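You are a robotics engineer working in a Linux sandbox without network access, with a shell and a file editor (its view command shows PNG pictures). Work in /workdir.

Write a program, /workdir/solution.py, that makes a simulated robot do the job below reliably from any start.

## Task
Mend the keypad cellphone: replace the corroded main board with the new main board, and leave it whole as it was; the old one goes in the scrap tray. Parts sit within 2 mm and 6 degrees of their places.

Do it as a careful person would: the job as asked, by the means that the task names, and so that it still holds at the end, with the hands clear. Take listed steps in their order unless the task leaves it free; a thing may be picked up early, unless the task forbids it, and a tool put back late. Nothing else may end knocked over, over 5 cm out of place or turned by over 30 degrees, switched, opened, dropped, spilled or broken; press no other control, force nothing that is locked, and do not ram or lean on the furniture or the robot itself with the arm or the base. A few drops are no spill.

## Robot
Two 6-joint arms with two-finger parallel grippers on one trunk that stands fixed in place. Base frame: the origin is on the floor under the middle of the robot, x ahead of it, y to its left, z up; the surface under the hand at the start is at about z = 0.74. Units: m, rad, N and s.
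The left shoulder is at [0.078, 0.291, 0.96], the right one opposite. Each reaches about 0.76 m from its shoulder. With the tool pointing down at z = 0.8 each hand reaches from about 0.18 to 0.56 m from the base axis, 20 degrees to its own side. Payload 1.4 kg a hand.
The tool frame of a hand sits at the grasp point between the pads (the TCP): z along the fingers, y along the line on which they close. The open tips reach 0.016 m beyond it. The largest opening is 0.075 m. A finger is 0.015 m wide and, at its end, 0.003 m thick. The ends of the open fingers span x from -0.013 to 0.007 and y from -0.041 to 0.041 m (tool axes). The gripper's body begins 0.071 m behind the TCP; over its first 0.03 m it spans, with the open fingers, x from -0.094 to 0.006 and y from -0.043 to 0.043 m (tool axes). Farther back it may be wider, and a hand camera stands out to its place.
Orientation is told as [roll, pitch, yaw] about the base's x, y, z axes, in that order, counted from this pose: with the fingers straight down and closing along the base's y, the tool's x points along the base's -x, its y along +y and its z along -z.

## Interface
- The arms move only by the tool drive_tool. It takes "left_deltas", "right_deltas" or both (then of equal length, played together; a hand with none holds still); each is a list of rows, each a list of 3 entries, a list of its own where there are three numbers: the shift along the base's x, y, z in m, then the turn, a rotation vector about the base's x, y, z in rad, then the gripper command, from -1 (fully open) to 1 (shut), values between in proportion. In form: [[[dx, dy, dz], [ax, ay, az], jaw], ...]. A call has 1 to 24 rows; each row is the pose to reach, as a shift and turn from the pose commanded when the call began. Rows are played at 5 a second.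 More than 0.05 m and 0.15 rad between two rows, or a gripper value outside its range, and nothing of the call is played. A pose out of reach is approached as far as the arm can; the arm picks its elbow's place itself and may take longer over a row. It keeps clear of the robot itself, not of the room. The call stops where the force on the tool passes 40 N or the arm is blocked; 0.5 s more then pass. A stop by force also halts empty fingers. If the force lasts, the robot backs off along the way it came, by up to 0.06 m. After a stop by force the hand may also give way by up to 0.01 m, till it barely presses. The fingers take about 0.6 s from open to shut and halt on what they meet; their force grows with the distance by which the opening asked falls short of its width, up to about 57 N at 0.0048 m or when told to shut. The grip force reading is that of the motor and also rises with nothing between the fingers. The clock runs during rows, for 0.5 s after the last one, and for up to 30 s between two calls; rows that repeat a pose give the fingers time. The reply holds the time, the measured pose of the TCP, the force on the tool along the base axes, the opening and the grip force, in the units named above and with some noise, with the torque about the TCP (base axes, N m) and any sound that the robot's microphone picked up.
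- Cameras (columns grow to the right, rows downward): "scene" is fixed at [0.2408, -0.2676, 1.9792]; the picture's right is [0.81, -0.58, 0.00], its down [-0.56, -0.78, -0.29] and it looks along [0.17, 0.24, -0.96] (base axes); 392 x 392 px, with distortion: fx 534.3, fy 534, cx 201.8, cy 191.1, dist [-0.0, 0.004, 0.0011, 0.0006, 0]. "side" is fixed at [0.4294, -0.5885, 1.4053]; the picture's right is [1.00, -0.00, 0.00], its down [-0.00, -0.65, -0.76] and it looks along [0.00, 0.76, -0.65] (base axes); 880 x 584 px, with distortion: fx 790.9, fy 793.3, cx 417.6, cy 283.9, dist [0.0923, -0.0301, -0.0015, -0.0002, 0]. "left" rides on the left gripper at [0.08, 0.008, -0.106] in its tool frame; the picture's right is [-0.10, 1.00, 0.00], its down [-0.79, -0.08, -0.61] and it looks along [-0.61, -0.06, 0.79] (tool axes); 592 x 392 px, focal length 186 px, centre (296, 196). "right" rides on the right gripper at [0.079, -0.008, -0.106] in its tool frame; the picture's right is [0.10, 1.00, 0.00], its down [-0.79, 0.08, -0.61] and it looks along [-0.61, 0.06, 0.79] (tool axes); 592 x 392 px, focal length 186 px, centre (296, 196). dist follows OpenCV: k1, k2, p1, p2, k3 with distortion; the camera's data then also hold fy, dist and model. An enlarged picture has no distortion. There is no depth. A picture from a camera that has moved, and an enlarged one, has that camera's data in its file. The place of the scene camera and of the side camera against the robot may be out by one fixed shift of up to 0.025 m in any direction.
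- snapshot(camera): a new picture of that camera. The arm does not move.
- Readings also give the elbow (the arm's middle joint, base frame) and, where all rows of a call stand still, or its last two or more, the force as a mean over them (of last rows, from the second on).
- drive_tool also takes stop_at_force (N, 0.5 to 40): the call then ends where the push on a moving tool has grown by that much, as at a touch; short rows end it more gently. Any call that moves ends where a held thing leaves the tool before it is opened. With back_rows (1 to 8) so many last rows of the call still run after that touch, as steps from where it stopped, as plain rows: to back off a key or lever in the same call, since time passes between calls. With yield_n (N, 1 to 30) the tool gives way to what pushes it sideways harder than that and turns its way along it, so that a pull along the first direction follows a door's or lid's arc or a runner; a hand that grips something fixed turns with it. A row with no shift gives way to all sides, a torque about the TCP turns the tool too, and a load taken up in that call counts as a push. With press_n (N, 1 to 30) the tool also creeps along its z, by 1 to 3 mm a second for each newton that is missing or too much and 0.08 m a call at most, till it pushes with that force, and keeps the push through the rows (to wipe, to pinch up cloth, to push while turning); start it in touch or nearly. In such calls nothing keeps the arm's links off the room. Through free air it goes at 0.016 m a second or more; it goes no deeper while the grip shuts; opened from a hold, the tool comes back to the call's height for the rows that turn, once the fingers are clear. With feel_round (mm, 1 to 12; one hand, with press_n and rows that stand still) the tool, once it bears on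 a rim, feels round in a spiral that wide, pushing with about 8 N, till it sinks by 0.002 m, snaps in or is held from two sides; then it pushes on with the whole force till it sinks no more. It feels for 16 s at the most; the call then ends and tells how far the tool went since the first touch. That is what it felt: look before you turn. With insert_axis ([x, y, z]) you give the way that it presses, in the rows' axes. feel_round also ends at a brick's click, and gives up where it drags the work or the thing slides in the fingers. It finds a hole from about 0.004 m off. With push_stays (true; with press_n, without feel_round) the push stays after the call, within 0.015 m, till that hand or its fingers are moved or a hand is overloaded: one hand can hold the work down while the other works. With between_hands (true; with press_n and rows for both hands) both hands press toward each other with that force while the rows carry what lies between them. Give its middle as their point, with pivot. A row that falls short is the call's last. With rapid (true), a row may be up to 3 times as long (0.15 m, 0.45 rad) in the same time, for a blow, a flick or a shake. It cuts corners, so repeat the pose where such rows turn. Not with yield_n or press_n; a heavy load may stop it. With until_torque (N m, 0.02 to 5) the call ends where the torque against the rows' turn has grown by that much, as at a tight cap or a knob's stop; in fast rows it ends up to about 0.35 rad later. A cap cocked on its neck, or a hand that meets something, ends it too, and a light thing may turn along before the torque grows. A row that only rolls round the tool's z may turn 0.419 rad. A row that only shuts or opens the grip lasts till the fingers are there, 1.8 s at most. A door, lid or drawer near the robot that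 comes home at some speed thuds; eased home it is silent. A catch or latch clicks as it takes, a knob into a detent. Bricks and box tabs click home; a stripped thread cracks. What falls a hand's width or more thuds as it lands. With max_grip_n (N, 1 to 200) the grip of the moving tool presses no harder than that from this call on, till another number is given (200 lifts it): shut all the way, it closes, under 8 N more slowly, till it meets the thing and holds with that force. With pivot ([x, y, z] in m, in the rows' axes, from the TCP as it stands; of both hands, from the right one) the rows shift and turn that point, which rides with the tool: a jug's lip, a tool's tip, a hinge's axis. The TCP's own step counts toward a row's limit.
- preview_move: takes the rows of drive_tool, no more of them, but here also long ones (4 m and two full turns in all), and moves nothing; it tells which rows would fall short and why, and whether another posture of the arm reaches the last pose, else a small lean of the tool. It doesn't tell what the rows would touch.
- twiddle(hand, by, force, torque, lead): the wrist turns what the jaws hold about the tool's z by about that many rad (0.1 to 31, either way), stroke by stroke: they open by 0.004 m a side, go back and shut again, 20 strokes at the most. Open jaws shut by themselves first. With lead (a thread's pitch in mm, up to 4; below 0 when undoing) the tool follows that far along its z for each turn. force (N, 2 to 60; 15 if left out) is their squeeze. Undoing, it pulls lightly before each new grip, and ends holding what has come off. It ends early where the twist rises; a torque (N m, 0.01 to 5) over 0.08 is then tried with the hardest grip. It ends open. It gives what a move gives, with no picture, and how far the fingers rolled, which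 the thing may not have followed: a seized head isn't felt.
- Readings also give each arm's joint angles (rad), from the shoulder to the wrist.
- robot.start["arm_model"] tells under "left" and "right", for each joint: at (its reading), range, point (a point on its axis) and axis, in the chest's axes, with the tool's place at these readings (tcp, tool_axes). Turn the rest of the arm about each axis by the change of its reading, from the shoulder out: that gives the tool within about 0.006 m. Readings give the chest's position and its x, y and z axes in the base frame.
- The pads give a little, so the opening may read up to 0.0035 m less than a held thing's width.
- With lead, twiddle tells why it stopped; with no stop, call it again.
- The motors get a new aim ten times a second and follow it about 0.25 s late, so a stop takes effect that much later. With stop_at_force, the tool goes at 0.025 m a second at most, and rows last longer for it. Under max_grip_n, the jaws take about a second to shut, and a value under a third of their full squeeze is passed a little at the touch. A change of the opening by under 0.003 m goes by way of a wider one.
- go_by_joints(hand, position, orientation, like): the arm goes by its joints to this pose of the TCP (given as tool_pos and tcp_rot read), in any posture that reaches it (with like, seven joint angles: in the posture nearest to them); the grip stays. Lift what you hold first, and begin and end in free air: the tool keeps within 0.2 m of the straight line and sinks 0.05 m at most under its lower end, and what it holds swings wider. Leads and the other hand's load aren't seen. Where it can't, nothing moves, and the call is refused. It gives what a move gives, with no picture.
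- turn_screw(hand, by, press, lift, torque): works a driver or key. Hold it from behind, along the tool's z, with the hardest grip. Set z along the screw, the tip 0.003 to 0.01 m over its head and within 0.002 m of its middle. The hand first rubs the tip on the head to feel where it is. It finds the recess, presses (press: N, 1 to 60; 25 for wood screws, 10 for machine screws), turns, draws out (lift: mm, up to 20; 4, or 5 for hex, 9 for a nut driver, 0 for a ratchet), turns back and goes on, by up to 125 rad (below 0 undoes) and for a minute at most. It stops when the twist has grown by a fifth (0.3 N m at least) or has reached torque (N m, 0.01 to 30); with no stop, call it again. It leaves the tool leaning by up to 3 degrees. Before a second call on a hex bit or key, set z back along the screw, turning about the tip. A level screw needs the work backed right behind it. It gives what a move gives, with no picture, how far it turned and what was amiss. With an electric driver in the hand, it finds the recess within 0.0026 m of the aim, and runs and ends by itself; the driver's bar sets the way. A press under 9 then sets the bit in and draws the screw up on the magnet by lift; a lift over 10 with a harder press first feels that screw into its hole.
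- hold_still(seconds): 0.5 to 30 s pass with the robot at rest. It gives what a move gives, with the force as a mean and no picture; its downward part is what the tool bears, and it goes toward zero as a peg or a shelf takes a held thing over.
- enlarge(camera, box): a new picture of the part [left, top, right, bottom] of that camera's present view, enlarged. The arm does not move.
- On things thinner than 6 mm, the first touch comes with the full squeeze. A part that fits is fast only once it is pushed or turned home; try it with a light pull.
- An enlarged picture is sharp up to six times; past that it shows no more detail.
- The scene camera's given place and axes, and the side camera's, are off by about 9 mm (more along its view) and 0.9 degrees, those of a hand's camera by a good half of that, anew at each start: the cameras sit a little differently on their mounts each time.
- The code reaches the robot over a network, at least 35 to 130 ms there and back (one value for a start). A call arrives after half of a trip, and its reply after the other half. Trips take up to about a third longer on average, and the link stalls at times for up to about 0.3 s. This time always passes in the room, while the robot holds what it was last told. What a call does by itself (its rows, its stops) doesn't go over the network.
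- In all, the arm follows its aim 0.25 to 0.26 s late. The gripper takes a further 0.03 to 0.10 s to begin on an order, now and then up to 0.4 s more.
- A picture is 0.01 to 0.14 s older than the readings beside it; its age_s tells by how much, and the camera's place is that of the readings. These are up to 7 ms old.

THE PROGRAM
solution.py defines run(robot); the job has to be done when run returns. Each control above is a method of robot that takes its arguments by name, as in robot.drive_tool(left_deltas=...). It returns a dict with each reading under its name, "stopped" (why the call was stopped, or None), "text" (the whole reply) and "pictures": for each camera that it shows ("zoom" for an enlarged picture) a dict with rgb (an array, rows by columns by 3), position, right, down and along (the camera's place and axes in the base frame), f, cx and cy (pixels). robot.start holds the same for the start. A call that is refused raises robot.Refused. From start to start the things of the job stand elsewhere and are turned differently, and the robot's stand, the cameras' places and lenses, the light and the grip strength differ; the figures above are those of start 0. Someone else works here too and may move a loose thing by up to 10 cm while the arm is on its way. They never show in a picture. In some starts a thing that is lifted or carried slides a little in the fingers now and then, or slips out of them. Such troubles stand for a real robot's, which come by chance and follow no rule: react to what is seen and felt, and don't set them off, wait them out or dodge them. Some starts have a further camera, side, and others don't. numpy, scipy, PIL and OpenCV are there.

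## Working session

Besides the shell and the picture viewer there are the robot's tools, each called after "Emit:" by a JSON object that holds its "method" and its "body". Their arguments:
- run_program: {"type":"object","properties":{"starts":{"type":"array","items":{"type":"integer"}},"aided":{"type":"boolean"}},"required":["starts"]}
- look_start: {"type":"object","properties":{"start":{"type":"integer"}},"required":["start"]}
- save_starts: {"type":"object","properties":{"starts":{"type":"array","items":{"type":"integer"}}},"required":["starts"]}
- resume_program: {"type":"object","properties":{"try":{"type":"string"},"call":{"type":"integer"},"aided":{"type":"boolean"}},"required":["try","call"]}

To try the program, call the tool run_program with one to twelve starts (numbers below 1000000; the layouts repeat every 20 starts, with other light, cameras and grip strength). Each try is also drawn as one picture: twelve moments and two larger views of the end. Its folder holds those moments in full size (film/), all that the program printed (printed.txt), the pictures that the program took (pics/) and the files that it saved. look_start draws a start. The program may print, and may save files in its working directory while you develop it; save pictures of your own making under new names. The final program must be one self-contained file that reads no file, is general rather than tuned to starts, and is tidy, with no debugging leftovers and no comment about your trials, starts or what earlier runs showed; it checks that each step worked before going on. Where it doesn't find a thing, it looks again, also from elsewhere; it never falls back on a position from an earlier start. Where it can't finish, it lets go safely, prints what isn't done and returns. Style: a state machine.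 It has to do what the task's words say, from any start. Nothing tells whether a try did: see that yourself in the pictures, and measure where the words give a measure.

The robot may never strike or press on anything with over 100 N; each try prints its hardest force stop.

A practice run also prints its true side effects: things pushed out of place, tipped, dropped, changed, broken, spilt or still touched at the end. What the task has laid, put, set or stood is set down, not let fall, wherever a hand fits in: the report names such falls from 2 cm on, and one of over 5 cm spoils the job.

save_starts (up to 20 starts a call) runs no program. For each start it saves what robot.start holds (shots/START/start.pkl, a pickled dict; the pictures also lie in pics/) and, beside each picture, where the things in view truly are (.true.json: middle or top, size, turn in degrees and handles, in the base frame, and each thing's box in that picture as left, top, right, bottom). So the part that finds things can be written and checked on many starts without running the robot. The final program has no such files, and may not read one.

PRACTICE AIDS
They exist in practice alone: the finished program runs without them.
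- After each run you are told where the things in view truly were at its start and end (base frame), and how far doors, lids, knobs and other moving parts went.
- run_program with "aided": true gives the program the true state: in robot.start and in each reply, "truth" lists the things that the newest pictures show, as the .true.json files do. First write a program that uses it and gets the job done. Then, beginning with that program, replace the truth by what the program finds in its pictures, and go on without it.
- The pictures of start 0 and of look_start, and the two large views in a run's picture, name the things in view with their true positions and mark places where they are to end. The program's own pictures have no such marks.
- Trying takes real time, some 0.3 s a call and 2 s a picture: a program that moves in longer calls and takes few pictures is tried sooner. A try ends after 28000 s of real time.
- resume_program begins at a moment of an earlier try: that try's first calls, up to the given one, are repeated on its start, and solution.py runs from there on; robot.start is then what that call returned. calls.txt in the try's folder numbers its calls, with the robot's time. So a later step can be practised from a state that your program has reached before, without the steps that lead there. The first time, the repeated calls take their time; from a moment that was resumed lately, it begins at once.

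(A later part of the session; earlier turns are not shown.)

```bash
cd /workdir/dev; cat p6_task.py
```

```text
# ---------------------------------------------------------------- the job

WAITING_SPOTS = [shift(-110, 0, 7), shift(-190, 5), shift(-265, 5), shift(-190, -80), shift(135, 0, 7)]
SMALL_SPOTS = [shift(-85, -110), shift(-140, -110), shift(0, -120), shift(85, -110)]
TRAY_SPOTS = [shift(-4, -6, 4), shift(-4, -11, 4) @ turn(Z, -14)]
YAW_COSTS = {90: 0, 0: 3, -90: 30, 180: 30}


def grasp_pose(part, yaw, pitch):
    """The tool's pose in the part's frame, with the lowest corner of the fingertips at the handle's height."""
    pose = turn(Z, yaw) @ turn(Y, -pitch) @ DOWN
    tip = moved(pose, Hand.TIP)
    pose[:3, 3] = np.array(HANDLING[part].handle) - [*tip.mean(axis=0)[:2], tip[:, 2].min()]
    return pose


class Repair:
    """The state machine: each state is a method that returns the next state."""
    SETBACKS, ROUNDS = 16, 80

    def __init__(self, robot):
        self.robot, self.world = robot, World()
        self.hands = [Hand(robot, "left"), Hand(robot, "right")]
        self.hand = self.part = self.purpose = self.place = self.grasp = self.yaw = self.width = self.slack = None
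        self.clicked, self.checked, self.fallen, self.unsure = set(), set(), set(), []
        self.setbacks = self.rounds = self.drags = self.tries = 0
        self.deeper, self.failures = Counter(), Counter()

    def run(self):
        state = self.begin
        while state:
            try:
                state = state()
            except (Trouble, self.robot.Refused) as trouble:
                print(f"{state.__name__}: {trouble}")
                self.setbacks += 1
                self.failures[self.part, self.hand, self.yaw] += state in (self.approach, self.reach, self.grip)
                state = None if state == self.give_up else self.recover

    # planning

    def hindrance(self, part, place):
        """The topmost loose part that has fallen, or lies on this one or on the place that it is to go to."""
        world, order = self.world, list(HANDLING)
        for other in order:
            if other in (part, OLD) or other in self.checked or other not in world.lying:
                continue
            if other in self.fallen and part not in self.fallen:
                return other
            higher = (world[other] - world[part])[2, 3] > (-3 if order.index(other) < order.index(part) else 3)
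            if higher and part not in self.fallen and overlap(part, world[part], other, world[other]):
                if part is not FRAME or other not in RIDERS:
                    return other
            elif place is not None and overlap(part, place, other, world[other], 3):
                return other
        return None

    def free_spots(self, part):
        """Places where a part can wait with room for the fingers; the rests are kept for flat parts."""
        world = self.world
        spots = [spot for spot in WAITING_SPOTS if part is not COVER or spot[2, 3] == 0]
        return [spot for spot in (SMALL_SPOTS if part in RIDERS else spots) if not any(
            overlap(part, spot, other, world[other], 14) for other in world.lying if other is not part)]

    def places(self):
        """Where the part may go, the best place first."""
        if self.purpose == "clear":
            return self.free_spots(self.part)
        if self.purpose == "fit":
            return [self.world.seat(self.part)]
        return [self.world[TRAY] @ spot for spot in TRAY_SPOTS]

    def room(self, hand, tool):
        """The arm's room at a pose of the tool; below 0 where the camera or the gripper would hit something."""
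        camera, body = moved(tool, CAMERA_BODY), moved(tool, Hand.BODY)
        clear = (camera[2] - 20 > self.world.top(camera, 25, self.part)
                 and np.all(body[:, 1] < LEAFLET_FOOT + 0.3 * body[:, 2])
                 and moved(hand.as_read(tool), np.vstack([Hand.BODY, Hand.WRIST]))[:, 0].min() > TRUNK_FRONT)
        return hand.room(tool) if clear else -1.0

    def finger_room(self, place, yaw):
        """How much wider than the part the fingers can open without landing on something else, and how much above
        the handle they have to stay for that."""
        part, handling = self.part, HANDLING[self.part]
        for above in np.arange(0, (part.size[2] - handling.handle[2]) / 2, 2.5):
            tool = place @ shift(z=above) @ grasp_pose(part, yaw, 0)
            for slack in (12, 8):
                tips = [moved(tool, (corner + [0, (handling.widths[yaw] + slack) / 2, 0]) * [1, side, 1])
                        for side in (1, -1) for corner in Hand.FINGERTIP]
                if all(self.world.top(tip, 0.5, part) < tip[2] + 0.5 for tip in tips):
                    return slack, above
        return 0, 0

    def plan(self, places, least=0.025, gripping=True):
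        """Choose the hand and grasp that serve the part at all these places with at least so much room. Upright
        fingers are best, but a stretched arm is jerky."""
        part, options = self.part, []
        if tilt(places[0]) > 2:
            places = [*places, levelled(places[0])]
        for yaw in HANDLING[part].widths:
            slack, above = self.finger_room(places[0], yaw) if gripping else (12, 0)
            for hand in self.hands if slack else ():
                cost = YAW_COSTS[yaw] + 2 * (12 - slack) + 4 * above + 8 * self.failures[part, hand, yaw]
                options += [(cost + abs(pitch), hand, yaw, pitch, slack, above) for pitch in range(-18, 58, 3)]
        lowest = np.inf
        for cost, hand, yaw, pitch, slack, above in sorted(options, key=lambda option: option[0]):
            room, grasp = np.inf if cost < lowest else -1, shift(z=above) @ grasp_pose(part, yaw, pitch)
            for tool in [shift(z=lift) @ place @ grasp for place in places for lift in (0, 32)]:
                room = min(room, self.room(hand, tool)) if room > least else room
            cost += 26 * max(0, 1 - room / 0.22)
            if room > least and cost < lowest:
                self.hand, self.yaw, self.grasp, self.slack, lowest = hand, yaw, grasp, slack, cost
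                self.width = HANDLING[part].widths[yaw]
        return lowest < np.inf

    def plan_move(self):
        """Choose a place and a grasp. A part that lies too far round is first turned part of the way, and one that
        leaves no room for the fingers is first dragged into the open."""
        part, start = self.part, self.world[self.part]
        for least in (0.1, 0.025):
            for self.place in self.places():
                if self.plan([start, self.place], least):
                    return
        self.purpose = "clear"
        for share in (0, 0.5):
            for spot in self.free_spots(part):
                self.place = spot @ turn(Z, share * heading(start))
                if misfit(part, start, self.place)[0] > 25 and self.plan([start, self.place]):
                    return
        self.purpose = "drag"
        if not self.plan([levelled(start)], gripping=False):
            raise Trouble(f"no hand reaches the {part.name}")

    # looking

    def acquaint(self, hand):
        """Calibrate a hand's camera and find the holder with it, from well above the phone."""
        for point, support in (((-20, -60), 0.8), ((40, -70), 0.74), ((-40, -90), 0.68), ((0, -40), 0.6)):
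            self.overlook(hand, point)
            if not (hand.calibrated or hand.calibrate(support)):
                continue
            if self.world.register(hand, [hand.snapshot(), hand.close_up(BENCH.corners(np.eye(4), 35))], 55).good:
                for other in self.hands:
                    if not other.registered:
                        other.offset = hand.offset
                hand.registered = True
                return
        raise Trouble(f"the {hand.name} camera doesn't make out its fingers and the holder")

    def overlook(self, hand, point):
        """Take a hand high over a point, or as near to it as the arm allows; tells whether it can."""
        views = [shift(point[0], point[1] - back, 105) @ turn(Z, 90) @ turn(Y, -pitch) @ DOWN
                 for back in (0, 50, 100) for pitch in range(0, 45, 5)]
        view = next((view for view in views if self.room(hand, view) > 0.05), None)
        if view is not None:
            self.make_way(hand)
            hand.rise(SAFE_HEIGHT)
            hand.go(view, (10, 10, 5), 2)
        return view is not None

    def make_way(self, hand):
        for other in self.hands:
            if other is not hand:
                other.park()

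    def find(self, thing):
        """Locate a thing from where the hand is, then from higher up, then with the hand out of the way."""
        world, hand = self.world, self.hand
        middle = world[thing][:2, 3]
        if not hand.parked:
            fit = world.look(hand, thing, 12)
            if fit.good and fit.support > 0.7 or world.scan(hand, thing, middle):
                return True
        for spot in [middle] + ([world[FRAME][:2, 3]] if thing in RIDERS else []):
            if hand.registered and self.overlook(hand, spot - (0, 40)):
                world.register(hand, [hand.snapshot()], 12)
                if world.scan(hand, thing, spot):
                    return True
        hand.park()
        return any(world.scan(camera, thing, spot) for spot in (middle, (0, -20), (200, -20), (-200, -20))
                   for camera in world.overseers)

    def fitted(self):
        part = self.part
        return self.purpose == "fit" and self.world.in_seat(part) and (part in self.clicked or part not in LATCHING)

    def holding(self):
        return self.world.held is not None and abs(self.hand.opening - self.width) < 3.5

    def check_hold(self):
        if not self.holding():
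            raise Trouble(f"the {self.part.name} slipped out of the fingers")

    def watch_held(self):
        """Locate the held part, which may have slid in the fingers; only one that is to be fitted has to be seen."""
        self.check_hold()
        seen = any(self.world.look(self.hand, self.part, radius).good for radius in (6, 16))
        if self.purpose == "fit" and not seen:
            raise Trouble(f"the {self.part.name} isn't seen in the fingers")

    def check_below(self):
        """Make sure that what the held part is to cover is still in its seat."""
        world, hand = self.world, self.hand
        for part in BELOW.get(self.part, ()):
            fit = world.glimpse(hand, [hand.close_up(part.corners(world[part], 10))], part, world[part], 5)
            raised = fit.good and misfit(part, hand.eye @ fit.pose, world[part])[2] > 3
            if raised or fit.seen > 30 and fit.support < 0.35:
                self.doubt_below(f"the {part.name} isn't in its seat")

    def doubt_below(self, reason):
        """Break off, and have what lies under the held part looked at again."""
        self.checked -= set(BELOW.get(self.part, ()))
        raise Trouble(reason)

    # moving

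    def hoist(self):
        """Raise the held part straight up until all of it clears everything; tells whether it got there."""
        hand, world, part = self.hand, self.world, self.part
        height = max(HANDLING[self.part].lift, world.top(world[part][:3, 3], 40, part) + 8)
        for _ in range(4):
            if part.corners(world[part])[:, 2].min() > height - 5:
                return True
            raised = levelled(world[part])
            raised[2, 3] = height
            hand.go(raised @ inv(world.grip), (5, 2.5, 2.5), 3, 5.0)
            self.watch_held()
        return False

    def over(self, place):
        """Carry the held part to over a place."""
        above = shift(z=HANDLING[self.part].lift - place[2, 3]) @ place
        self.hand.go(above @ inv(self.world.grip), (4, 3, 2), 3, 18.0)

    def lower(self, place):
        """Set the held part on a place; tells whether it met the ground."""
        self.over(place)
        self.hand.go(shift(z=9) @ place @ inv(self.world.grip), (3, 3, 1.5), 3, 8.0)
        return self.holding() and self.hand.touch_down(25)

    def ease_in(self):
        """Push lightly on the held part, and where it rests on a rim pull it toward its seat ever harder until it
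        slides. Tells how far it ends beside the seat, and whether it is in."""
        part, world = self.part, self.world
        pull, torque, last = 0.0, np.zeros(3), shift(z=1) @ world[part]
        for _ in range(20):
            beside, _, highest = misfit(part, world[part], self.place)
            if beside < 1.5 and highest < 3.0 or beside > 4.5:
                break
            way = (moved(self.place, HANDLING[part].handle) - moved(world[part], HANDLING[part].handle))[:2]
            motion, last = (world[part] - last)[:3, 3], world[part]
            if motion[2] < -0.8:
                pull, torque = 0.2 * norm(way), np.zeros(3)
            else:
                slid = norm(motion[:2])
                pull = np.clip(pull + (0.6 if slid < 0.3 else 0.3 * (norm(way) - slid)), 0, 4.5)
                torque = np.clip(torque + 6000 * gap(world[part], self.place)[3:], -250, 250)
            self.hand.bear(np.r_[pull * way / (norm(way) + 1e-6), -1.8 - 0.3 * pull], torque)
            self.watch_held()
        return beside, beside < 1.5 and highest < 3.0

    def put_aside(self):
        """Set down what is held and take the hand up."""
        hand, world, part = self.hand, self.world, self.part
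        if self.holding():
            hand.rise(hand.tip_height + HANDLING[part].lift + 8 - world[part][2, 3])
            spots = [spot for spot in self.free_spots(part) if self.room(hand, spot @ inv(world.grip)) > 0]
            if not (spots and self.lower(min(spots, key=lambda spot: norm((spot - world[part])[:2, 3])))):
                if self.holding():
                    hand.touch_down(70)
        if world.held:
            self.unsure.append(part)
            if self.holding():
                world.leave()
            else:
                world.lose()
                self.fallen.add(part)
        if not hand.parked:
            hand.set_jaw(max(hand.opening, self.width) + 12)
            hand.rise(SAFE_HEIGHT)

    # states

    def begin(self):
        for hand in self.hands:
            hand.park()
        fixed = [Camera(self.robot, name) for name in ("scene", "side") if name in self.robot.start["pictures"]]
        bench = None
        for camera in fixed + self.hands:
            found = find_phone(camera) if camera in fixed or bench is None else None
            if found:
                bench = found[0] if bench is None else bench
                if camera in fixed:
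                    camera.eye = found[1]
                    self.world.overseers.append(camera)
        if bench is None:
            raise Trouble("the phone isn't seen")
        for hand in self.hands:
            hand.bench = bench
        for thing in (TRAY, NEW):
            any(self.world.scan(camera, thing, self.world[thing][:2, 3]) for camera in self.world.overseers)
        return self.decide

    def decide(self):
        """Choose the next part to move: whatever hinders the part that is due is cleared away first."""
        self.rounds += 1
        self.part = next((part for part in (OLD, *STACK) if part not in self.checked), None)
        if self.part is None:
            return self.finish
        if self.rounds > self.ROUNDS:
            return self.give_up
        if self.unsure or self.part in self.world.missing:
            self.part = self.unsure.pop() if self.unsure else self.part
            return self.seek
        self.purpose = "scrap" if self.part is OLD else "fit"
        if self.part is OLD and self.world.in_tray(OLD):
            return self.inspect_tray
        hindrance = self.hindrance(self.part, self.places()[0])
        for _ in STACK:
            if hindrance:
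                self.part, self.purpose, hindrance = hindrance, "clear", self.hindrance(hindrance, None)
        return self.approach

    def seek(self):
        """Find a part that has fallen. A rider that isn't found may be hidden in the frame, until it is due."""
        part, world = self.part, self.world
        if self.find(part):
            if part is FRAME and not self.hand.parked:
                self.unsure += world.muster(self.hand)
        elif part not in RIDERS or FRAME in self.checked:
            raise Trouble(f"the {part.name} isn't found")
        return self.decide

    def approach(self):
        """Hover over the part and look at it; this also checks a part that has just been fitted."""
        part, world = self.part, self.world
        checking = self.fitted() and self.plan([world[part]], gripping=False)
        if not checking:
            self.plan_move()
        hand, before = self.hand, world[part]
        hover = shift(z=32) @ levelled(before) @ self.grasp
        self.make_way(hand)
        if not hand.registered:
            self.acquaint(hand)
        if not hand.near(hover, (20, 60, 12)):
            hand.rise(SAFE_HEIGHT)
            hand.go(shift(z=max(0, SAFE_HEIGHT - moved(hover, Hand.TIP)[:, 2].min())) @ hover, (8, 8, 4), 2)
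        if not hand.go(hover) and not hand.near(hover, (25, 25, 10)):
            raise Trouble(f"the {hand.name} hand doesn't get over the {part.name}")
        if not self.find(part):
            raise Trouble(f"the {part.name} isn't found")
        if max(map(abs, misfit(part, world[part], before))) > 12 or not hand.near(hover, (25, 25, 10)):
            return self.decide
        if part is FRAME:
            self.unsure += world.muster(hand)
        if self.fitted() or part is OLD and world.in_tray(OLD):
            self.checked |= {part, *filter(world.riding, RIDERS if part is FRAME else ())}
        if checking or self.unsure or part in self.checked or world.riding(part):
            return self.decide
        return self.drag if self.purpose == "drag" else self.reach

    def drag(self):
        """Put the shut fingers on the part and draw it away from the phone or toward the robot."""
        hand, part, world = self.hand, self.part, self.world
        outward = np.sign(world[part][0, 3])
        way = 28 * np.array([(outward, 0), (0, -1), (outward, -0.7)][self.drags % 3])
        self.drags += 1
        hand.set_jaw(2)
        above = levelled(world[part]) @ self.grasp
        point = moved(world[part], [*HANDLING[part].handle[:2], part.size[2] + 5])
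        above[:3, 3] += point - moved(above, Hand.TIP).mean(axis=0)
        hand.go(above, (2, 3, 2), 4, 6.0)
        hand.touch_down(20)
        hand.push(3)
        hand.drive(np.r_[hand.bench[:3, :2] @ way, 0, 0, 0], 4.0)
        hand.rise(hand.tip_height + 32)
        hand.set_jaw(75)
        world[part] = shift(*0.8 * way) @ world[part]
        self.unsure.append(part)
        return self.decide

    def reach(self):
        """Lower the open fingers round the part's handle, in stages."""
        hand, part, world = self.hand, self.part, self.world
        hand.set_jaw(self.width + self.slack)
        start = world[part]
        for height, within in ((part.size[2] + 3, (1.5, 2.5, 1.2)), (3.5, (1.5, 2, 1.2)), (0, (1.5, 1.0, 1.2))):
            grasp = shift(z=height - self.deeper[part]) @ self.grasp
            for _ in range(5):
                hand.go(world[part] @ grasp, within, 4, 6.0)
                if not world.look(hand, part).plausible:
                    raise Trouble(f"the {part.name} is lost from sight")
                if world.riding(part):
                    hand.rise(SAFE_HEIGHT)
                    return self.decide
                if tilt(inv(start) @ world[part]) > 6 or misfit(part, world[part], start)[0] > 12:
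                    world[part] = start
                    raise Trouble(f"the {part.name} has moved under the fingers")
                if hand.near(world[part] @ grasp, np.array(within) * 1.5):
                    break
            else:
                raise Trouble(f"the fingers don't get round the {part.name}")
        return self.grip

    def grip(self):
        hand, part, world = self.hand, self.part, self.world
        if part in (OLD, NEW):
            hand.push(2)
        else:
            hand.unload()
        hand.set_jaw(0, max_grip_n=30)
        if abs(hand.opening - self.width) > 2.5:
            self.deeper[part] += 1.5 * np.sign(self.width - hand.opening)
            raise Trouble(f"the fingers closed to {hand.opening:.0f} mm on the {part.name}")
        world.look(hand, part)
        if part in LATCHING and moved(inv(world[part]) @ hand.pose, Hand.TIP)[:, 2].min() < 0.5:
            self.deeper[part] -= 1
            raise Trouble(f"the fingers are too deep on the {part.name}")
        world.take(hand, part)
        self.clicked.discard(part)
        self.fallen.discard(part)
        self.tries = 0
        return self.carry

    def carry(self):
        """Take the part over its place; the height is checked again just before it comes over the phone."""
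        world, part = self.world, self.part
        if not self.hoist():
            raise Trouble(f"the {part.name} doesn't come up")
        side = world[part][0, 3]
        if self.purpose == "fit" and abs(side) > 90:
            self.over(shift(np.sign(side) * 68) @ self.place)
            self.watch_held()
            self.hoist()
            self.check_below()
        for _ in range(3):
            self.over(self.place)
            self.watch_held()
            if self.purpose != "scrap":
                return self.fit if self.purpose == "fit" else self.set_down
            spot = inv(world[TRAY]) @ self.place
            if not any(world.scan(camera, TRAY, world[TRAY][:2, 3]) for camera in [self.hand] + world.overseers):
                break
            self.place = world[TRAY] @ spot
            if norm((self.place - world[part])[:2, 3]) < 20:
                return self.set_down
        raise Trouble("the scrap tray isn't under the hand")

    def set_down(self):
        if not self.lower(self.place):
            self.check_hold()
            raise Trouble(f"the {self.part.name} meets no ground")
        return self.release

    def fit(self):
        """Lower the part by sight until it meets the part below."""
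        hand, part, world = self.hand, self.part, self.world
        guide, play = HANDLING[part].guide, HANDLING[part].play
        hand.sounds, reached = "", np.inf
        self.tries += 1
        for _ in range(20):
            beside, lowest, _ = misfit(part, world[part], self.place)
            if lowest < reached - 0.5:
                hand.lag, reached = np.zeros(6), lowest
            if lowest < guide + (2.5 if hand.lag[2] < -3 else 0.5):
                return self.settle
            if hand.lag[2] < -12:
                self.doubt_below(f"the {part.name} meets something above its seat")
            sink = np.clip(0.4 * (lowest - guide), 1.8, 4) if beside < play + 1.5 or lowest > guide + 6 else 0
            height = world[part][2, 3] - self.place[2, 3]
            hand.step(shift(z=height - sink / 0.7) @ self.place @ inv(world.grip), 0.7)
            self.watch_held()
        raise Trouble(f"the {part.name} doesn't get over its seat")

    def settle(self):
        """Ease the part into its seat. One that doesn't go in is lifted off again, or gripped anew if it can lie."""
        part = self.part
        self.hand.lag = np.zeros(6)
        try:
            beside, seated = self.ease_in()
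        finally:
            self.hand.bear()
        if seated:
            return self.press
        if part not in LATCHING and beside < 4.5:
            return self.release
        if self.tries < 4:
            return self.carry
        self.doubt_below(f"the {part.name} doesn't go into its seat")

    def press(self):
        hand, part = self.hand, self.part
        for depth in (16, 28) if part in LATCHING else (8,):
            hand.press(depth)
            if "snap" in hand.sounds or "click" in hand.sounds:
                self.clicked.add(part)
                break
        else:
            self.deeper[part] -= 0.7 * (part in LATCHING)
        hand.bear()
        self.world[part] = self.place
        return self.release

    def release(self):
        hand = self.hand
        self.world.leave()
        hand.sounds = ""
        hand.set_jaw(self.width + 12)
        hand.rise(hand.tip_height + 28)
        if "pop" in hand.sounds:
            self.clicked.discard(self.part)
        if self.part is FRAME:
            self.unsure += self.world.missing
        return self.decide

    def inspect_tray(self):
        """See that the corroded board lies in the tray."""
        world, hand = self.world, self.hand
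        hand.park()
        verdict = world.scrapped(world.overseers)
        if not verdict and self.overlook(hand, world[TRAY][:2, 3] - (0, 30)):
            verdict = world.scrapped([hand])
        if not verdict:
            self.unsure.append(OLD)
            raise Trouble("the corroded board isn't seen in the tray")
        self.checked.add(OLD)
        return self.decide

    def recover(self):
        """After a setback: put down what is held, get clear, and go on from what is where."""
        if self.setbacks > self.SETBACKS:
            return self.give_up
        if self.hand is None:
            return self.begin
        self.put_aside()
        if self.hand.angles[Arm.ELBOW] < Arm.STRAIGHT + 0.05:
            self.hand.park()
        self.unsure = list(self.world.missing) + self.unsure
        return self.decide

    def finish(self):
        """Take the hands away, and look once more into the tray."""
        world = self.world
        for hand in self.hands:
            hand.park()
        if world.scrapped(world.overseers) is False:
            self.checked.discard(OLD)
            return self.inspect_tray
        print("The phone has its new main board and is closed; the corroded board is in the scrap tray.")
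        return None

    def give_up(self):
        print("Not in place:", ", ".join(part.name for part in (OLD, *STACK) if part not in self.checked))
        if self.hand:
            self.put_aside()
            self.hand.park()


def run(robot):
    Repair(robot).run()
```

```bash
cd /workdir/dev; cat p1_base.py p4_arm.py; cat inj.py; cat sm.py
```

```text
"""Replace the corroded main board of a keypad phone.

All lengths are in mm and all poses are 4 x 4 matrices. A part's own frame has x across the phone, y toward
its camera end and z up from the part's underside. Parts are located by fitting edge models to pictures of the
hand cameras, and the hands are steered by what those cameras see.
"""
from collections import Counter, namedtuple

import cv2
import numpy as np
from scipy.spatial.transform import Rotation

X, Y, Z = np.eye(3)
DOWN = np.diag([-1.0, 1.0, -1.0, 1.0])
TABLE_HEIGHT = 745.0
SAFE_HEIGHT = 58.0
LEAFLET_FOOT = 135.0
TRUNK_FRONT = 158.0
CAMERA_BODY = np.array([80.0, 0.0, -106.0])


# ---------------------------------------------------------------- poses

def shift(x=0.0, y=0.0, z=0.0):
    pose = np.eye(4)
    pose[:3, 3] = x, y, z
    return pose


def spin(vector):
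    pose = np.eye(4)
    pose[:3, :3] = cv2.Rodrigues(np.asarray(vector, float))[0]
    return pose


def turn(axis, degrees):
    return spin(axis * np.radians(degrees))


def inv(pose):
    out = np.eye(4)
    out[:3, :3] = pose[:3, :3].T
    out[:3, 3] = -pose[:3, :3].T @ pose[:3, 3]
    return out


def moved(pose, points):
    return np.asarray(points, float) @ pose[:3, :3].T + pose[:3, 3]


def rotvec(pose):
    return Rotation.from_matrix(pose[:3, :3]).as_rotvec()


def twist(pose):
    """The pose as a shift in mm and a rotation vector in degrees."""
    return np.r_[pose[:3, 3], np.degrees(rotvec(pose))]


def untwist(six):
    return shift(*six[:3]) @ spin(np.radians(six[3:]))


def heading(pose):
    return np.degrees(np.arctan2(pose[1, 0], pose[0, 0]))


def tilt(pose):
    return np.degrees(np.arccos(np.clip(pose[2, 2], -1, 1)))


def levelled(pose):
    return shift(*pose[:3, 3]) @ turn(Z, heading(pose))


def norm(vector):
    return float(np.linalg.norm(vector))


# ---------------------------------------------------------------- arms

class Trouble(Exception):
    """A step did not work."""


class Arm:
    """Kinematics of one arm in the base frame."""
    JOINTS = [0, 1, 3, 4, 5, 6]
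    STIFFNESS = np.array([80, 80, 80, 10, 10, 10]) * 1000.0
    ELBOW, STRAIGHT, LEAST_BEND = 2, 0.24, 0.42

    def __init__(self, start, side):
        model = start["arm_model"][side]
        chest = shift(*np.array(start["chest position"]) * 1000)
        chest[:3, :3] = np.array(start["chest axes"]).T
        self.rest = np.array(model["at"])[self.JOINTS]
        self.low, self.high = np.array(model["range"])[self.JOINTS].T
        self.low[self.ELBOW] = self.LEAST_BEND
        self.points = moved(chest, np.array(model["point"])[self.JOINTS] * 1000)
        self.axes = np.array(model["axis"])[self.JOINTS] @ chest[:3, :3].T
        self.axes /= np.linalg.norm(self.axes, axis=1, keepdims=True)
        tool = shift(*np.array(model["tcp"]) * 1000)
        tool[:3, :3] = Rotation.from_matrix(np.array(model["tool_axes"]).T).as_matrix()
        self.tool = chest @ tool

    def forward(self, angles):
        """The tool's pose and its Jacobian."""
        chain, points, axes = np.eye(4), [], []
        for point, axis, angle in zip(self.points, self.axes, angles - self.rest):
            points.append(moved(chain, point))
            axes.append(chain[:3, :3] @ axis)
            chain = chain @ shift(*point) @ spin(axis * angle) @ shift(*-point)
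        pose = chain @ self.tool
        return pose, np.c_[np.cross(axes, pose[:3, 3] - np.array(points)), axes].T

    def solve(self, pose):
        """The joint angles that come nearest to a pose with the elbow bent, and by how much they miss it."""
        angles, scale = self.rest.copy(), np.r_[1, 1, 1, 300, 300, 300]
        for _ in range(20):
            now, jacobian = self.forward(angles)
            error = gap(now, pose) * scale
            if norm(error) < 0.5:
                break
            jacobian = jacobian * scale[:, None]
            slope = jacobian.T @ error
            jacobian[:, (angles <= self.low) & (slope < 0) | (angles >= self.high) & (slope > 0)] = 0
            step = np.linalg.solve(jacobian.T @ jacobian + 100 * np.eye(6), jacobian.T @ error)
            angles = np.clip(angles + step / max(1, norm(step) / 0.4), self.low, self.high)
        return angles, norm(error)

    def room(self, pose):
        """How far the joints stay from their ends and the arm from its full stretch; below 0 if out of reach."""
        angles, miss = self.solve(pose)
        stretch = 3 - 3 * np.cos((angles[self.ELBOW] - self.STRAIGHT) / 2)
        return float(min(*(angles - self.low), *(self.high - angles), stretch)) if miss < 0.5 else -1.0


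def gap(now, goal):
    """Shift and rotation vector (rad) from one pose to another, along the axes that both are given in."""
    return np.r_[goal[:3, 3] - now[:3, 3], rotvec(goal @ inv(now))]


class Camera:
    """A camera of the robot. Its eye is its pose in the bench frame, once that is known."""
    eye = None

    def __init__(self, robot, name):
        self.robot, self.name = robot, name
        self.wide = Picture(robot.start["pictures"][name])

    def fingers(self):
        return []

    def snapshot(self):
        return Picture(self.robot.snapshot(camera=self.name)["pictures"][self.name], self.wide.gains)

    def enlarge(self, pixels):
        """An enlarged picture that holds these pixels of the whole view."""
        size = np.array([self.wide.width, self.wide.height])
        pixels = np.clip(pixels, 0, size)
        half = size * np.clip(np.max(np.ptp(pixels, axis=0) / size), 1 / 6, 1) / 2
        middle = np.clip((pixels.min(axis=0) + pixels.max(axis=0)) / 2, half, size - half)
        box = [int(edge) for edge in np.r_[middle - half, middle + half]]
        return Picture(self.robot.enlarge(camera=self.name, box=box)["pictures"]["zoom"], self.wide.gains)

    def close_up(self, points):
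        """An enlarged picture that holds these points of the bench frame."""
        return self.enlarge(self.wide.project(moved(inv(self.eye), points)))


class Hand(Camera):
    """One hand with its camera. Poses are those of the tool in the bench frame, as corrected by the camera."""
    TIP = np.array([[4.7, 0, 16], [-4.7, 0, 14.9]])
    FINGERTIP = np.array([[4.7, 0, 16], [-4.7, 0, 15], [4.7, 3, 15], [-4.7, 3, 15], [-14, 5, 3], [5, 5, 3]])
    FINGER = np.array([[8, -1.5, 18], [8, 5, 18], [-7, -1.5, 17], [-18, -1.5, 2], [8, 10, -11], [-50, -1.5, -50],
                       [15, -1.5, -60], [15, 32, -60]])
    BODY = np.array([[x, y, z] for x in (10, -95) for y in (-75, 75) for z in (-58, -105)])
    WRIST = np.c_[oval(130, 130, sides=8), np.full(8, -200)]

    def __init__(self, robot, name):
        super().__init__(robot, name)
        self.reply, self.arm = robot.start, Arm(robot.start, name)
        self.home = shift(230, 330 if name == "left" else -330, 990) @ DOWN
        self.mount = inv(self.reading()) @ self.wide.pose
        self.bench, self.offset, self.lean = np.eye(4), np.zeros(3), np.eye(4)
        self.lag, self.jaw, self.sounds, self.roamed = np.zeros(6), -1.0, "", np.inf
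        self.calibrated = self.registered = self.parked = False

    def reading(self):
        pose = shift(*np.array(self.reply[self.name + "_tool_pos"]) * 1000)
        pose[:3, :3] = Rotation.from_euler("xyz", self.reply[self.name + "_tcp_rot"]).as_matrix()
        return pose @ DOWN

    @property
    def opening(self):
        return self.reply[self.name + "_grip_width"] * 1000

    @property
    def angles(self):
        return np.array(self.reply[self.name + "_joint angles"])[Arm.JOINTS]

    @property
    def pose(self):
        read = inv(self.bench) @ self.reading()
        pose = self.lean @ read
        pose[:3, 3] = read[:3, 3] + self.offset
        return pose

    @property
    def eye(self):
        return self.pose @ self.mount

    @property
    def tip_height(self):
        return moved(self.pose, self.TIP)[:, 2].min()

    def as_read(self, pose):
        """What the readings will say when the tool is at this pose."""
        read = inv(self.lean) @ pose
        read[:3, 3] = pose[:3, 3] - self.offset
        return self.bench @ read

    def correct(self, eye):
        """Take this as the camera's true pose."""
        pose, read = eye @ inv(self.mount), inv(self.bench) @ self.reading()
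        self.offset = pose[:3, 3] - read[:3, 3]
        self.lean, self.roamed = spin(rotvec(pose @ inv(read))), 0.0

    def room(self, pose):
        return self.arm.room(self.as_read(pose))

    def play(self, changes, **options):
        """Play shifts and turns in base axes from the commanded pose; tells whether they ran to their end."""
        before = self.reading()
        rows = [[(change[:3] / 1000).tolist(), change[3:].tolist(), self.jaw] for change in changes]
        self.reply = self.robot.drive_tool(**{self.name + "_deltas": rows}, **options)
        self.sounds += " ".join(line for line in self.reply["text"].splitlines() if line.startswith("heard"))
        self.lag = np.zeros(6) if self.reply["stopped"] else self.lag + changes[-1] - gap(before, self.reading())
        self.roamed += norm(changes[-1] * [1, 1, 1, 300, 300, 300])
        return not self.reply["stopped"]

    def drive(self, change, stride=25.0):
        """Move the commanded pose by a shift and turn in base axes."""
        count = max(1, norm(change[:3]) / stride, norm(change[3:]) / 0.1)
        calls = int(np.ceil(count / 24))
        count = int(np.ceil(count / calls))
        return all(self.play(np.outer(np.arange(1, count + 1) / (count * calls), change)) for _ in range(calls))

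    def travel(self, target, gain=1.0, stride=25.0):
        """Move toward a pose as it is read. The arm is never stretched, and a long turn goes the wrist's way round."""
        angles, miss = self.arm.solve(target)
        if miss > 12:
            raise Trouble(f"the {self.name} hand can't reach so far")
        if miss > 0.5:
            target = self.arm.forward(angles)[0]
        if abs(angles[-1] - self.angles[-1]) > 1.6:
            halfway = self.arm.forward((angles + self.angles) / 2)[0]
            halfway[:3, 3] = (target + self.reading())[:3, 3] / 2
            self.drive(gap(self.reading(), halfway), stride)
        return self.drive(gain * gap(self.reading(), target), stride)

    def step(self, goal, gain=1.0, stride=25.0):
        self.parked = False
        return self.travel(self.as_read(goal), gain, stride)

    def near(self, goal, within):
        """Whether the tool is this near to a pose across the bench, in height and in degrees."""
        error = gap(self.pose, goal)
        return bool(np.all(np.array([norm(error[:2]), abs(error[2]), np.degrees(norm(error[3:]))]) < within))

    def go(self, goal, within=(4, 3, 2), tries=5, stride=25.0):
        """The soft arm stops short, so what is left is commanded again until the tool is near enough."""
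        for attempt in range(tries):
            if self.near(goal, within) or not self.step(goal, 0.75 if attempt else 1.0, stride):
                break
        return self.near(goal, within)

    def push(self, depth):
        """Move the commanded pose straight down; the soft arm then presses on what stops it."""
        return self.drive(np.r_[0, 0, -depth, 0, 0, 0], 3.0)

    def unload(self):
        """Take back some of what the commanded pose lies below the tool, so that the tool sinks no further."""
        height = self.pose[2, 3]
        for _ in range(3):
            if self.pose[2, 3] < height + 0.4:
                self.push(-1)

    def press(self, depth):
        """Push down by so much and take the push back."""
        way = np.linspace(0, depth, 9)[1:]
        return self.play(np.outer(np.r_[way, depth, depth, depth, way[-2::-2], 0], [0, 0, -1, 0, 0, 0]))

    def bear(self, force=(0, 0, 0), torque=(0, 0, 0)):
        """Strain the soft joints so that the tool bears on what stops it with this much more force (N) and
        torque (N mm) than when its lag was last cleared."""
        wrench = np.r_[self.bench[:3, :3] @ force, self.bench[:3, :3] @ torque]
        jacobian = self.arm.forward(self.angles)[1]
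        return self.drive(jacobian @ (jacobian.T @ wrench / Arm.STIFFNESS) - self.lag, 4.0)

    def touch_down(self, limit):
        """Sink until the hand no longer follows; tells whether it met something within the limit."""
        start = self.pose[2, 3]
        self.push(4)
        self.lag = np.zeros(6)
        while start - self.pose[2, 3] < limit:
            if not self.push(3) or self.lag[2] < -8:
                self.push(self.lag[2] + 3)
                return True
        return False

    def set_jaw(self, opening, **options):
        self.jaw = float(np.clip(1 - opening / 37.5, -1, 1))
        self.play(np.zeros((1, 6)), **options)

    def rise(self, height):
        """Go straight up until the fingertips are at least this high."""
        if self.tip_height < height - 4:
            self.go(shift(z=height - self.tip_height) @ self.pose, (8, 4, 4), 4, 12.0)

    def park(self):
        if not self.parked:
            self.rise(SAFE_HEIGHT)
            if self.angles[Arm.ELBOW] > Arm.STRAIGHT + 0.05:
                self.travel(self.home)
            else:
                self.reply = self.robot.go_by_joints(
                    hand=self.name, position=(self.home[:3, 3] / 1000).tolist(), orientation=[0, 0, 0],
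                    like=self.robot.start[self.name + "_joint angles"])
            self.parked, self.roamed = True, np.inf

    def fingers(self):
        """Convex hulls of the gripper in the camera's frame."""
        hulls = [(self.FINGER + [0, self.opening / 2, 0]) * [1, side, 1] for side in (1, -1)] + [self.BODY]
        return [moved(inv(self.mount), hull) for hull in hulls]

    def calibrate(self, support):
        """Find where the camera really sits, from the open fingertips in its picture."""
        self.set_jaw(75)
        model, guess = finger_model(self.opening), inv(self.mount)
        tips = [[x, y, z] for x in (-20, 15) for y in (-58, 58) for z in (-20, 30)]
        fit = find_fingers(self.enlarge(self.wide.project(moved(guess, tips))), model, guess)
        if fit.support > support and fit.count > 60:
            self.mount, self.calibrated = inv(fit.pose), True
        return self.calibrated


def find_fingers(picture, model, guess):
    """Try the fingers' outline at all likely places of the camera and refine the best."""
    smooth = cv2.GaussianBlur(picture.rgb.mean(axis=2), (0, 0), 4)
    slopes = np.dstack(np.gradient(smooth, axis=(1, 0))) / (smooth[..., None] + 25)
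    _, points, tangents, across = outline_of(model, guess, Screen())
    normal = directions(picture, points, tangents, across)[2]
    side, depth = np.arange(-14, 14.1, 1.0), np.arange(-27, 27.1, 3.0)
    shifts = np.stack(np.meshgrid(side, side, depth), axis=-1).reshape(-1, 3)
    match = np.sum(picture.sample(picture.project(points + shifts[:, None]), slopes) * normal, axis=2)
    best = shifts[np.argsort(-np.clip(match, -0.01, 0.03).sum(axis=1))[:4]]
    fits = [refine([picture], model, shift(*offset) @ guess, Screen(), (9, 9, 9, 1, 0.5, 1), (2, 1, 0.6))
            for offset in best]
    return max(fits, key=lambda fit: fit.count)

# experiment: the jaws open for a moment while a part is carried
import random as _r
_plan={}
_carry=Repair.carry
def _car(s):
    if not _plan:
        g=_r.Random(str(s.robot.start['left_tool_pos'])+str(_SEED)); _plan['g']=g
        _plan['cases']=g.sample(_CASES,_N)
    key=(_nm(s.part)[:3],s.purpose); g=_plan['g']
    if key in _plan['cases']:
        _plan['cases'].remove(key); _plan['left']=g.uniform(*{'cov':(40,120) if key[1]=='clear' else (130,230),'fra':(35,110) if key[1]=='clear' else (50,150),'old':(35,250),'new':(40,165)}[key[0]]); print(f"  inject {key} after {_plan['left']:.0f} mm")
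    try: return _carry(s)
    finally: _plan.pop('left',None)
_car.__name__='carry'; Repair.carry=_car
_pl=Hand.play
def _play2(h,ch,**k):
    if 'left' not in _plan or k: return _pl(h,ch,**k)
    d=np.linalg.norm(ch[:,:3],axis=1)
    if d[-1]<_plan['left']: _plan['left']-=d[-1]; return _pl(h,ch)
    i=int(np.argmax(d>=_plan.pop('left'))); wide=float(1-(h.opening+10)/37.5)
    rows=[[(c[:3]/1000).tolist(),c[3:].tolist(),h.jaw if j<i else wide] for j,c in enumerate(ch[:i+2])]
    h.robot.drive_tool(**{h.name+'_deltas':rows}); _pl(h,np.zeros((1,6))); print('SLIP',h.pose[:3,3]); return False
Hand.play=_play2
_CASES=[('cov','clear'),('fra','clear'),('old','scrap'),('new','fit'),('fra','fit'),('cov','fit')]
_SEED=2; _N=2
# one-line-per-state summary of runs
import sys,glob,re
for a in sys.argv[1:]:
  for d in sorted(glob.glob(f'/workdir/runs/{a}*')):
    try: L=open(d+'/log.txt').read().splitlines()
    except FileNotFoundError: print(d,'no log'); continue
    out=[];cur=None
    for l in L:
        if l.startswith('#'):
            w=l.split(); out.append([w[2][:3]+(':'+w[3][:3] if len(w)>3 and w[2] in('APPROACH',) else '')+(w[0] if w[2] in ('APPROACH','FIT') else ''),0,''])
        elif ' look ' in l: out[-1][1]+=1; out[-1][2]+='?'*('NOT SEEN' in l)
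        elif ' scan ' in l: out[-1][2]+='s' if 'True' in l else 'S'
        elif ' bear ' in l: pass
        elif 'plan' in l: w=l.split(); out[-1][2]+=f'({w[1][0]}{w[3]}/{w[5]})'
        elif ' > ' in l:
            m=re.search(r"heard: ([a-z ,]*)",l); out[-1][2]+=f"<{m.group(1)}>" if m else ''
            if 'stopped' in l or not m: out[-1][2]+='<'+l.split('[',1)[1][:90]+'>'
        elif 'calibrate' in l: out[-1][2]+='c'+l.split()[-1]+('' if 'True' in l else '!')
        elif not l.startswith(' '): out[-1][2]+=' {'+l[:90]+'}'
    print(d.split('/')[-1],' '.join(f'{a}{"." +str(b) if b>1 else ""}{c}' for a,b,c in out)); print()
```

```bash
cd /workdir/dev; ls /workdir /workdir/tries 2>/dev/null | head -80; cat lg.sh; cat dbg.py
```

```text
/workdir:
dev
pics
runs
shots
solution.py
start0
#!/bin/bash
# lg.sh RUNPREFIX [from-pattern] [n]  : compact log
f=$(ls -d /workdir/runs/$1* | head -1)/log.txt
awk -v p="${2:-BEGIN}" '$0~p{f=1} f' $f | sed 's/  */ /g; s/look //; s/\[ /[/g' | cut -c1-170 | head -${3:-400}


# ---- dev logging
import time as _t
np.set_printoptions(precision=1,suppress=True,linewidth=220)
_T={'t':0,'n':0}
def _wrap(cls,name,after):
    f=getattr(cls,name)
    def g(*a,**k):
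        r=f(*a,**k); after(r,*a,**k); return r
    g.__name__=name; setattr(cls,name,g)
_locate=locate
_last={}
_rec=[]
def locate(pictures,model,guesses,screen,*a):
    f=_locate(pictures,model,guesses,screen,*a); _last[FRAME if model.name==FRAME.name else BENCH if model.name==BENCH.name else model]=f
    _rec.append(dict(n=_T['n'],pics=[(p.seq,p.gains) for p in pictures],model=_nm(model),guesses=guesses,hulls=screen.hulls,things=[(p,_nm(m)) for p,m in screen.things],args=a,pose=f.pose,support=f.support,count=f.count))
    return f
_register=World.register
def _reg2(w,hand,pictures,radius):
    view,screen,ro=inv(hand.eye),w.screen(hand,BENCH),hand.roamed
    f=_register(w,hand,pictures,radius)
    _rec.append(dict(n=_T['n'],pics=[(p.seq,p.gains) for p in pictures],model='reg',guesses=[view],hulls=screen.hulls,things=[(p,_nm(m)) for p,m in screen.things],args=(ro,radius),pose=f.pose,support=f.support,count=f.count))
    return f
World.register=_reg2
_T['p']=0
def _seq(r,*a,**k): r.seq=_T['p']; _T['p']+=1
_wrap(Camera,'snapshot',_seq); _wrap(Camera,'enlarge',_seq)
def _nm(m): return 'bench' if m.name==BENCH.name else ('frame' if len(m.boxes)>3 else 'bare') if m.name==FRAME.name and m is not FRAME else {COVER:'cover',FRAME:'frame',OLD:'old',NEW:'new',TRAY:'tray',BATTERY:'bat',SPEAKER:'spk'}[m]
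def _look(r,w,hand,thing,radius=6):
    b,f=_last.pop('reg',Fit(0)),_last[thing]
    ref=w.seat(thing) if thing in HANDLING and norm(w[thing][:2,3])<(70 if thing in RIDERS else 40) else np.eye(4)
    print(f"  #{_T['n']} look {_nm(thing)} b{b.support:.2f}/{b.count} p{f.support:.2f}/{f.count}",twist(inv(ref)@w[thing]),'tool',moved(inv(w[thing])@hand.pose,Hand.TIP.mean(0)),f'lag {hand.lag[2]:.0f} Fz',hand.reply[hand.name+'_contact_force'][2],'' if r.good else 'NOT SEEN')
_wrap(World,'look',_look)
def _reg(r,w,hand,p,rad):
    _last['reg']=r
_wrap(World,'register',_reg)
_wrap(World,'muster',lambda r,w,h: print(f"  #{_T['n']} muster {[_nm(m) for m in r]}",[f"{_last[m].support:.2f}/{_last[m].count}" for m in RIDERS if m in _last],''))
_wrap(Repair,'check_below',lambda r,s: print(f"  #{_T['n']} below",[f"{_last[m].support:.2f}/{_last[m].count}" for m in {FRAME: (NEW,), COVER: (FRAME, *RIDERS)}.get(s.part, ())]))
_wrap(World,'scan',lambda r,w,c,t,m: print(f"  #{_T['n']} scan {c.name} {_nm(t)} {r} {_last[t].support:.2f}/{_last[t].count}",twist(w[t])))
def _play(r,h,ch,**k):
    _T['t']=h.reply['time_s']
    x=[x for x in h.reply['text'].split('\n') if not x.startswith(('left_','right_','time_s','chest')) and 'allow a turn' not in x and x.strip()]
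    if x: print(f"  #{_T['n']} >",h.name,str(x)[:260],'F',h.reply[h.name+'_contact_force'])
_wrap(Hand,'play',_play)
_wrap(Hand,'bear',lambda r,h,f=0,t=0: print('  bear',np.round(f,1),np.round(t)))
_wrap(Hand,'calibrate',lambda r,h,q: print('  calibrate',h.name,r,h.mount[:3,3],f"{_last['f'].support:.2f}/{_last['f'].count}"))
_ff=find_fingers
def find_fingers(*a):
    _last['f']=_ff(*a); return _last['f']
_wrap(Repair,'acquaint',lambda r,s,h: print('  bench',twist(h.bench),'offset',h.offset,'lean',twist(h.lean)[3:],f'{_last["reg"].support:.2f}/{_last["reg"].count}'))
_wrap(Repair,'plan',lambda r,s,p,*a,**k: r and print('  plan',s.hand.name,f'yaw {heading(s.grasp@DOWN):.0f} pitch {tilt(s.grasp@DOWN):.0f} room',[round(s.hand.room(q@s.grasp),2) for q in p],s.slack,round(moved(s.grasp,Hand.TIP)[:,2].min()-HANDLING[s.part].handle[2],1)))
for _n in 'begin seek drag approach reach grip carry set_down fit settle press release inspect_tray recover finish give_up'.split():
    def _mk(n,f):
        def g(s):
            _states[_T['n'],n]=_dump(s)
            print(f"#{_T['n']} t={_T['t']:.0f} {n.upper()}",_nm(s.part) if s.part else '',s.purpose or ''); return f(s)
        g.__name__=n; return g
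    setattr(Repair,_n,_mk(_n,getattr(Repair,_n)))
_states={}
_ALL=dict(bench=BENCH,cover=COVER,frame=FRAME,old=OLD,new=NEW,tray=TRAY,bat=BATTERY,spk=SPEAKER)
import pickle,io
class _P(pickle.Pickler):
    def persistent_id(s,o):
        if isinstance(o,Model): return _nm(o)
        if isinstance(o,_Count): return 'robot'
        if isinstance(o,Picture): return 'pic'
        if isinstance(o,dict) and 'text' in o: return 'reply'
        if isinstance(o,Camera): return 'cam:'+o.name
def _dump(s):
    b=io.BytesIO(); cams=s.hands+s.world.overseers
    _P(b).dump((dict(vars(s),world=None),vars(s.world),{c.name:{k:v for k,v in vars(c).items() if k not in('arm','wide')} for c in cams},{c.name:(c.wide.gains,c.wide.f,c.wide.centre,c.wide.width,c.wide.height) for c in cams})); return b.getvalue()
def _load(robot,blob):
    cams={n:(Hand if n in('left','right') else Camera).__new__(Hand if n in('left','right') else Camera) for n in('left','right','scene','side')}
    class U(pickle.Unpickler):
        def persistent_load(s,p): return _ALL[p] if p in _ALL else cams[p[4:]] if p[:4]=='cam:' else dict(robot=robot,reply=robot.start).get(p)
    a,w,c,pics=U(io.BytesIO(blob)).load()
    s=Repair.__new__(Repair); vars(s).update(a); s.world=World(); vars(s.world).update(w)
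    for k,v in dict(tries=0,failures=Counter(),yaw=90,fallen=set()).items(): vars(s).setdefault(k,v)
    for n in c:
        cams[n].roamed=0
        vars(cams[n]).update(c[n]); p=cams[n].wide=Picture.__new__(Picture); p.gains,p.f,p.centre,p.width,p.height=pics[n]
        if n in('left','right'): cams[n].arm=Arm(_START,n)
    return s
_RESUME=None
class _Count:
    def __init__(s,r): s._r=r; s.start=r.start; s.Refused=r.Refused
    def __getattr__(s,n):
        def f(**k):
            r=getattr(s._r,n)(**k); _T['n']+=1; return r
        return f
_print=print; _log=[]
def print(*a): _log.append(' '.join(str(x) for x in a))
def run(robot):
    try:
        if _RESUME:
            s=_load(_Count(robot),_RESUME[1]); s.begin=getattr(s,_RESUME[0]); s.run()
        else: Repair(_Count(robot)).run()
    finally:
        pickle.dump(_rec,open('rec.pkl','wb')); pickle.dump(_states,open('states.pkl','wb'))
        if not _RESUME: pickle.dump({k:robot.start[k] for k in('arm_model','chest position','chest axes')},open('start.pkl','wb'))
        open('log.txt','w').write('\n'.join(_log)+'\n')
        _print('\n'.join(l[:60] for l in _log if not l.startswith(('#','  ','SLIP')) and 'slipped' not in l)[-200:])
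```

```bash
cd /workdir/dev; ls /workdir/runs | tail -40; python3 sm.py '031*_62' '031*_56' '031*_67' '031*_53' | cut -c1-3500
```

```text
027_start52
027_start54
027_start56
027_start57
027_start59
028_start60
028_start61
028_start62
028_start63
028_start64
028_start65
028_start66
028_start67
028_start68
028_start69
028_start70
028_start71
029_start60
029_start64
029_start66
030_start53
030_start55
030_start58
030_start60
030_start62
030_start64
030_start66
030_start71
031_start53
031_start55
031_start56
031_start58
031_start60
031_start61
031_start62
031_start63
031_start64
031_start66
031_start67
031_start71
```

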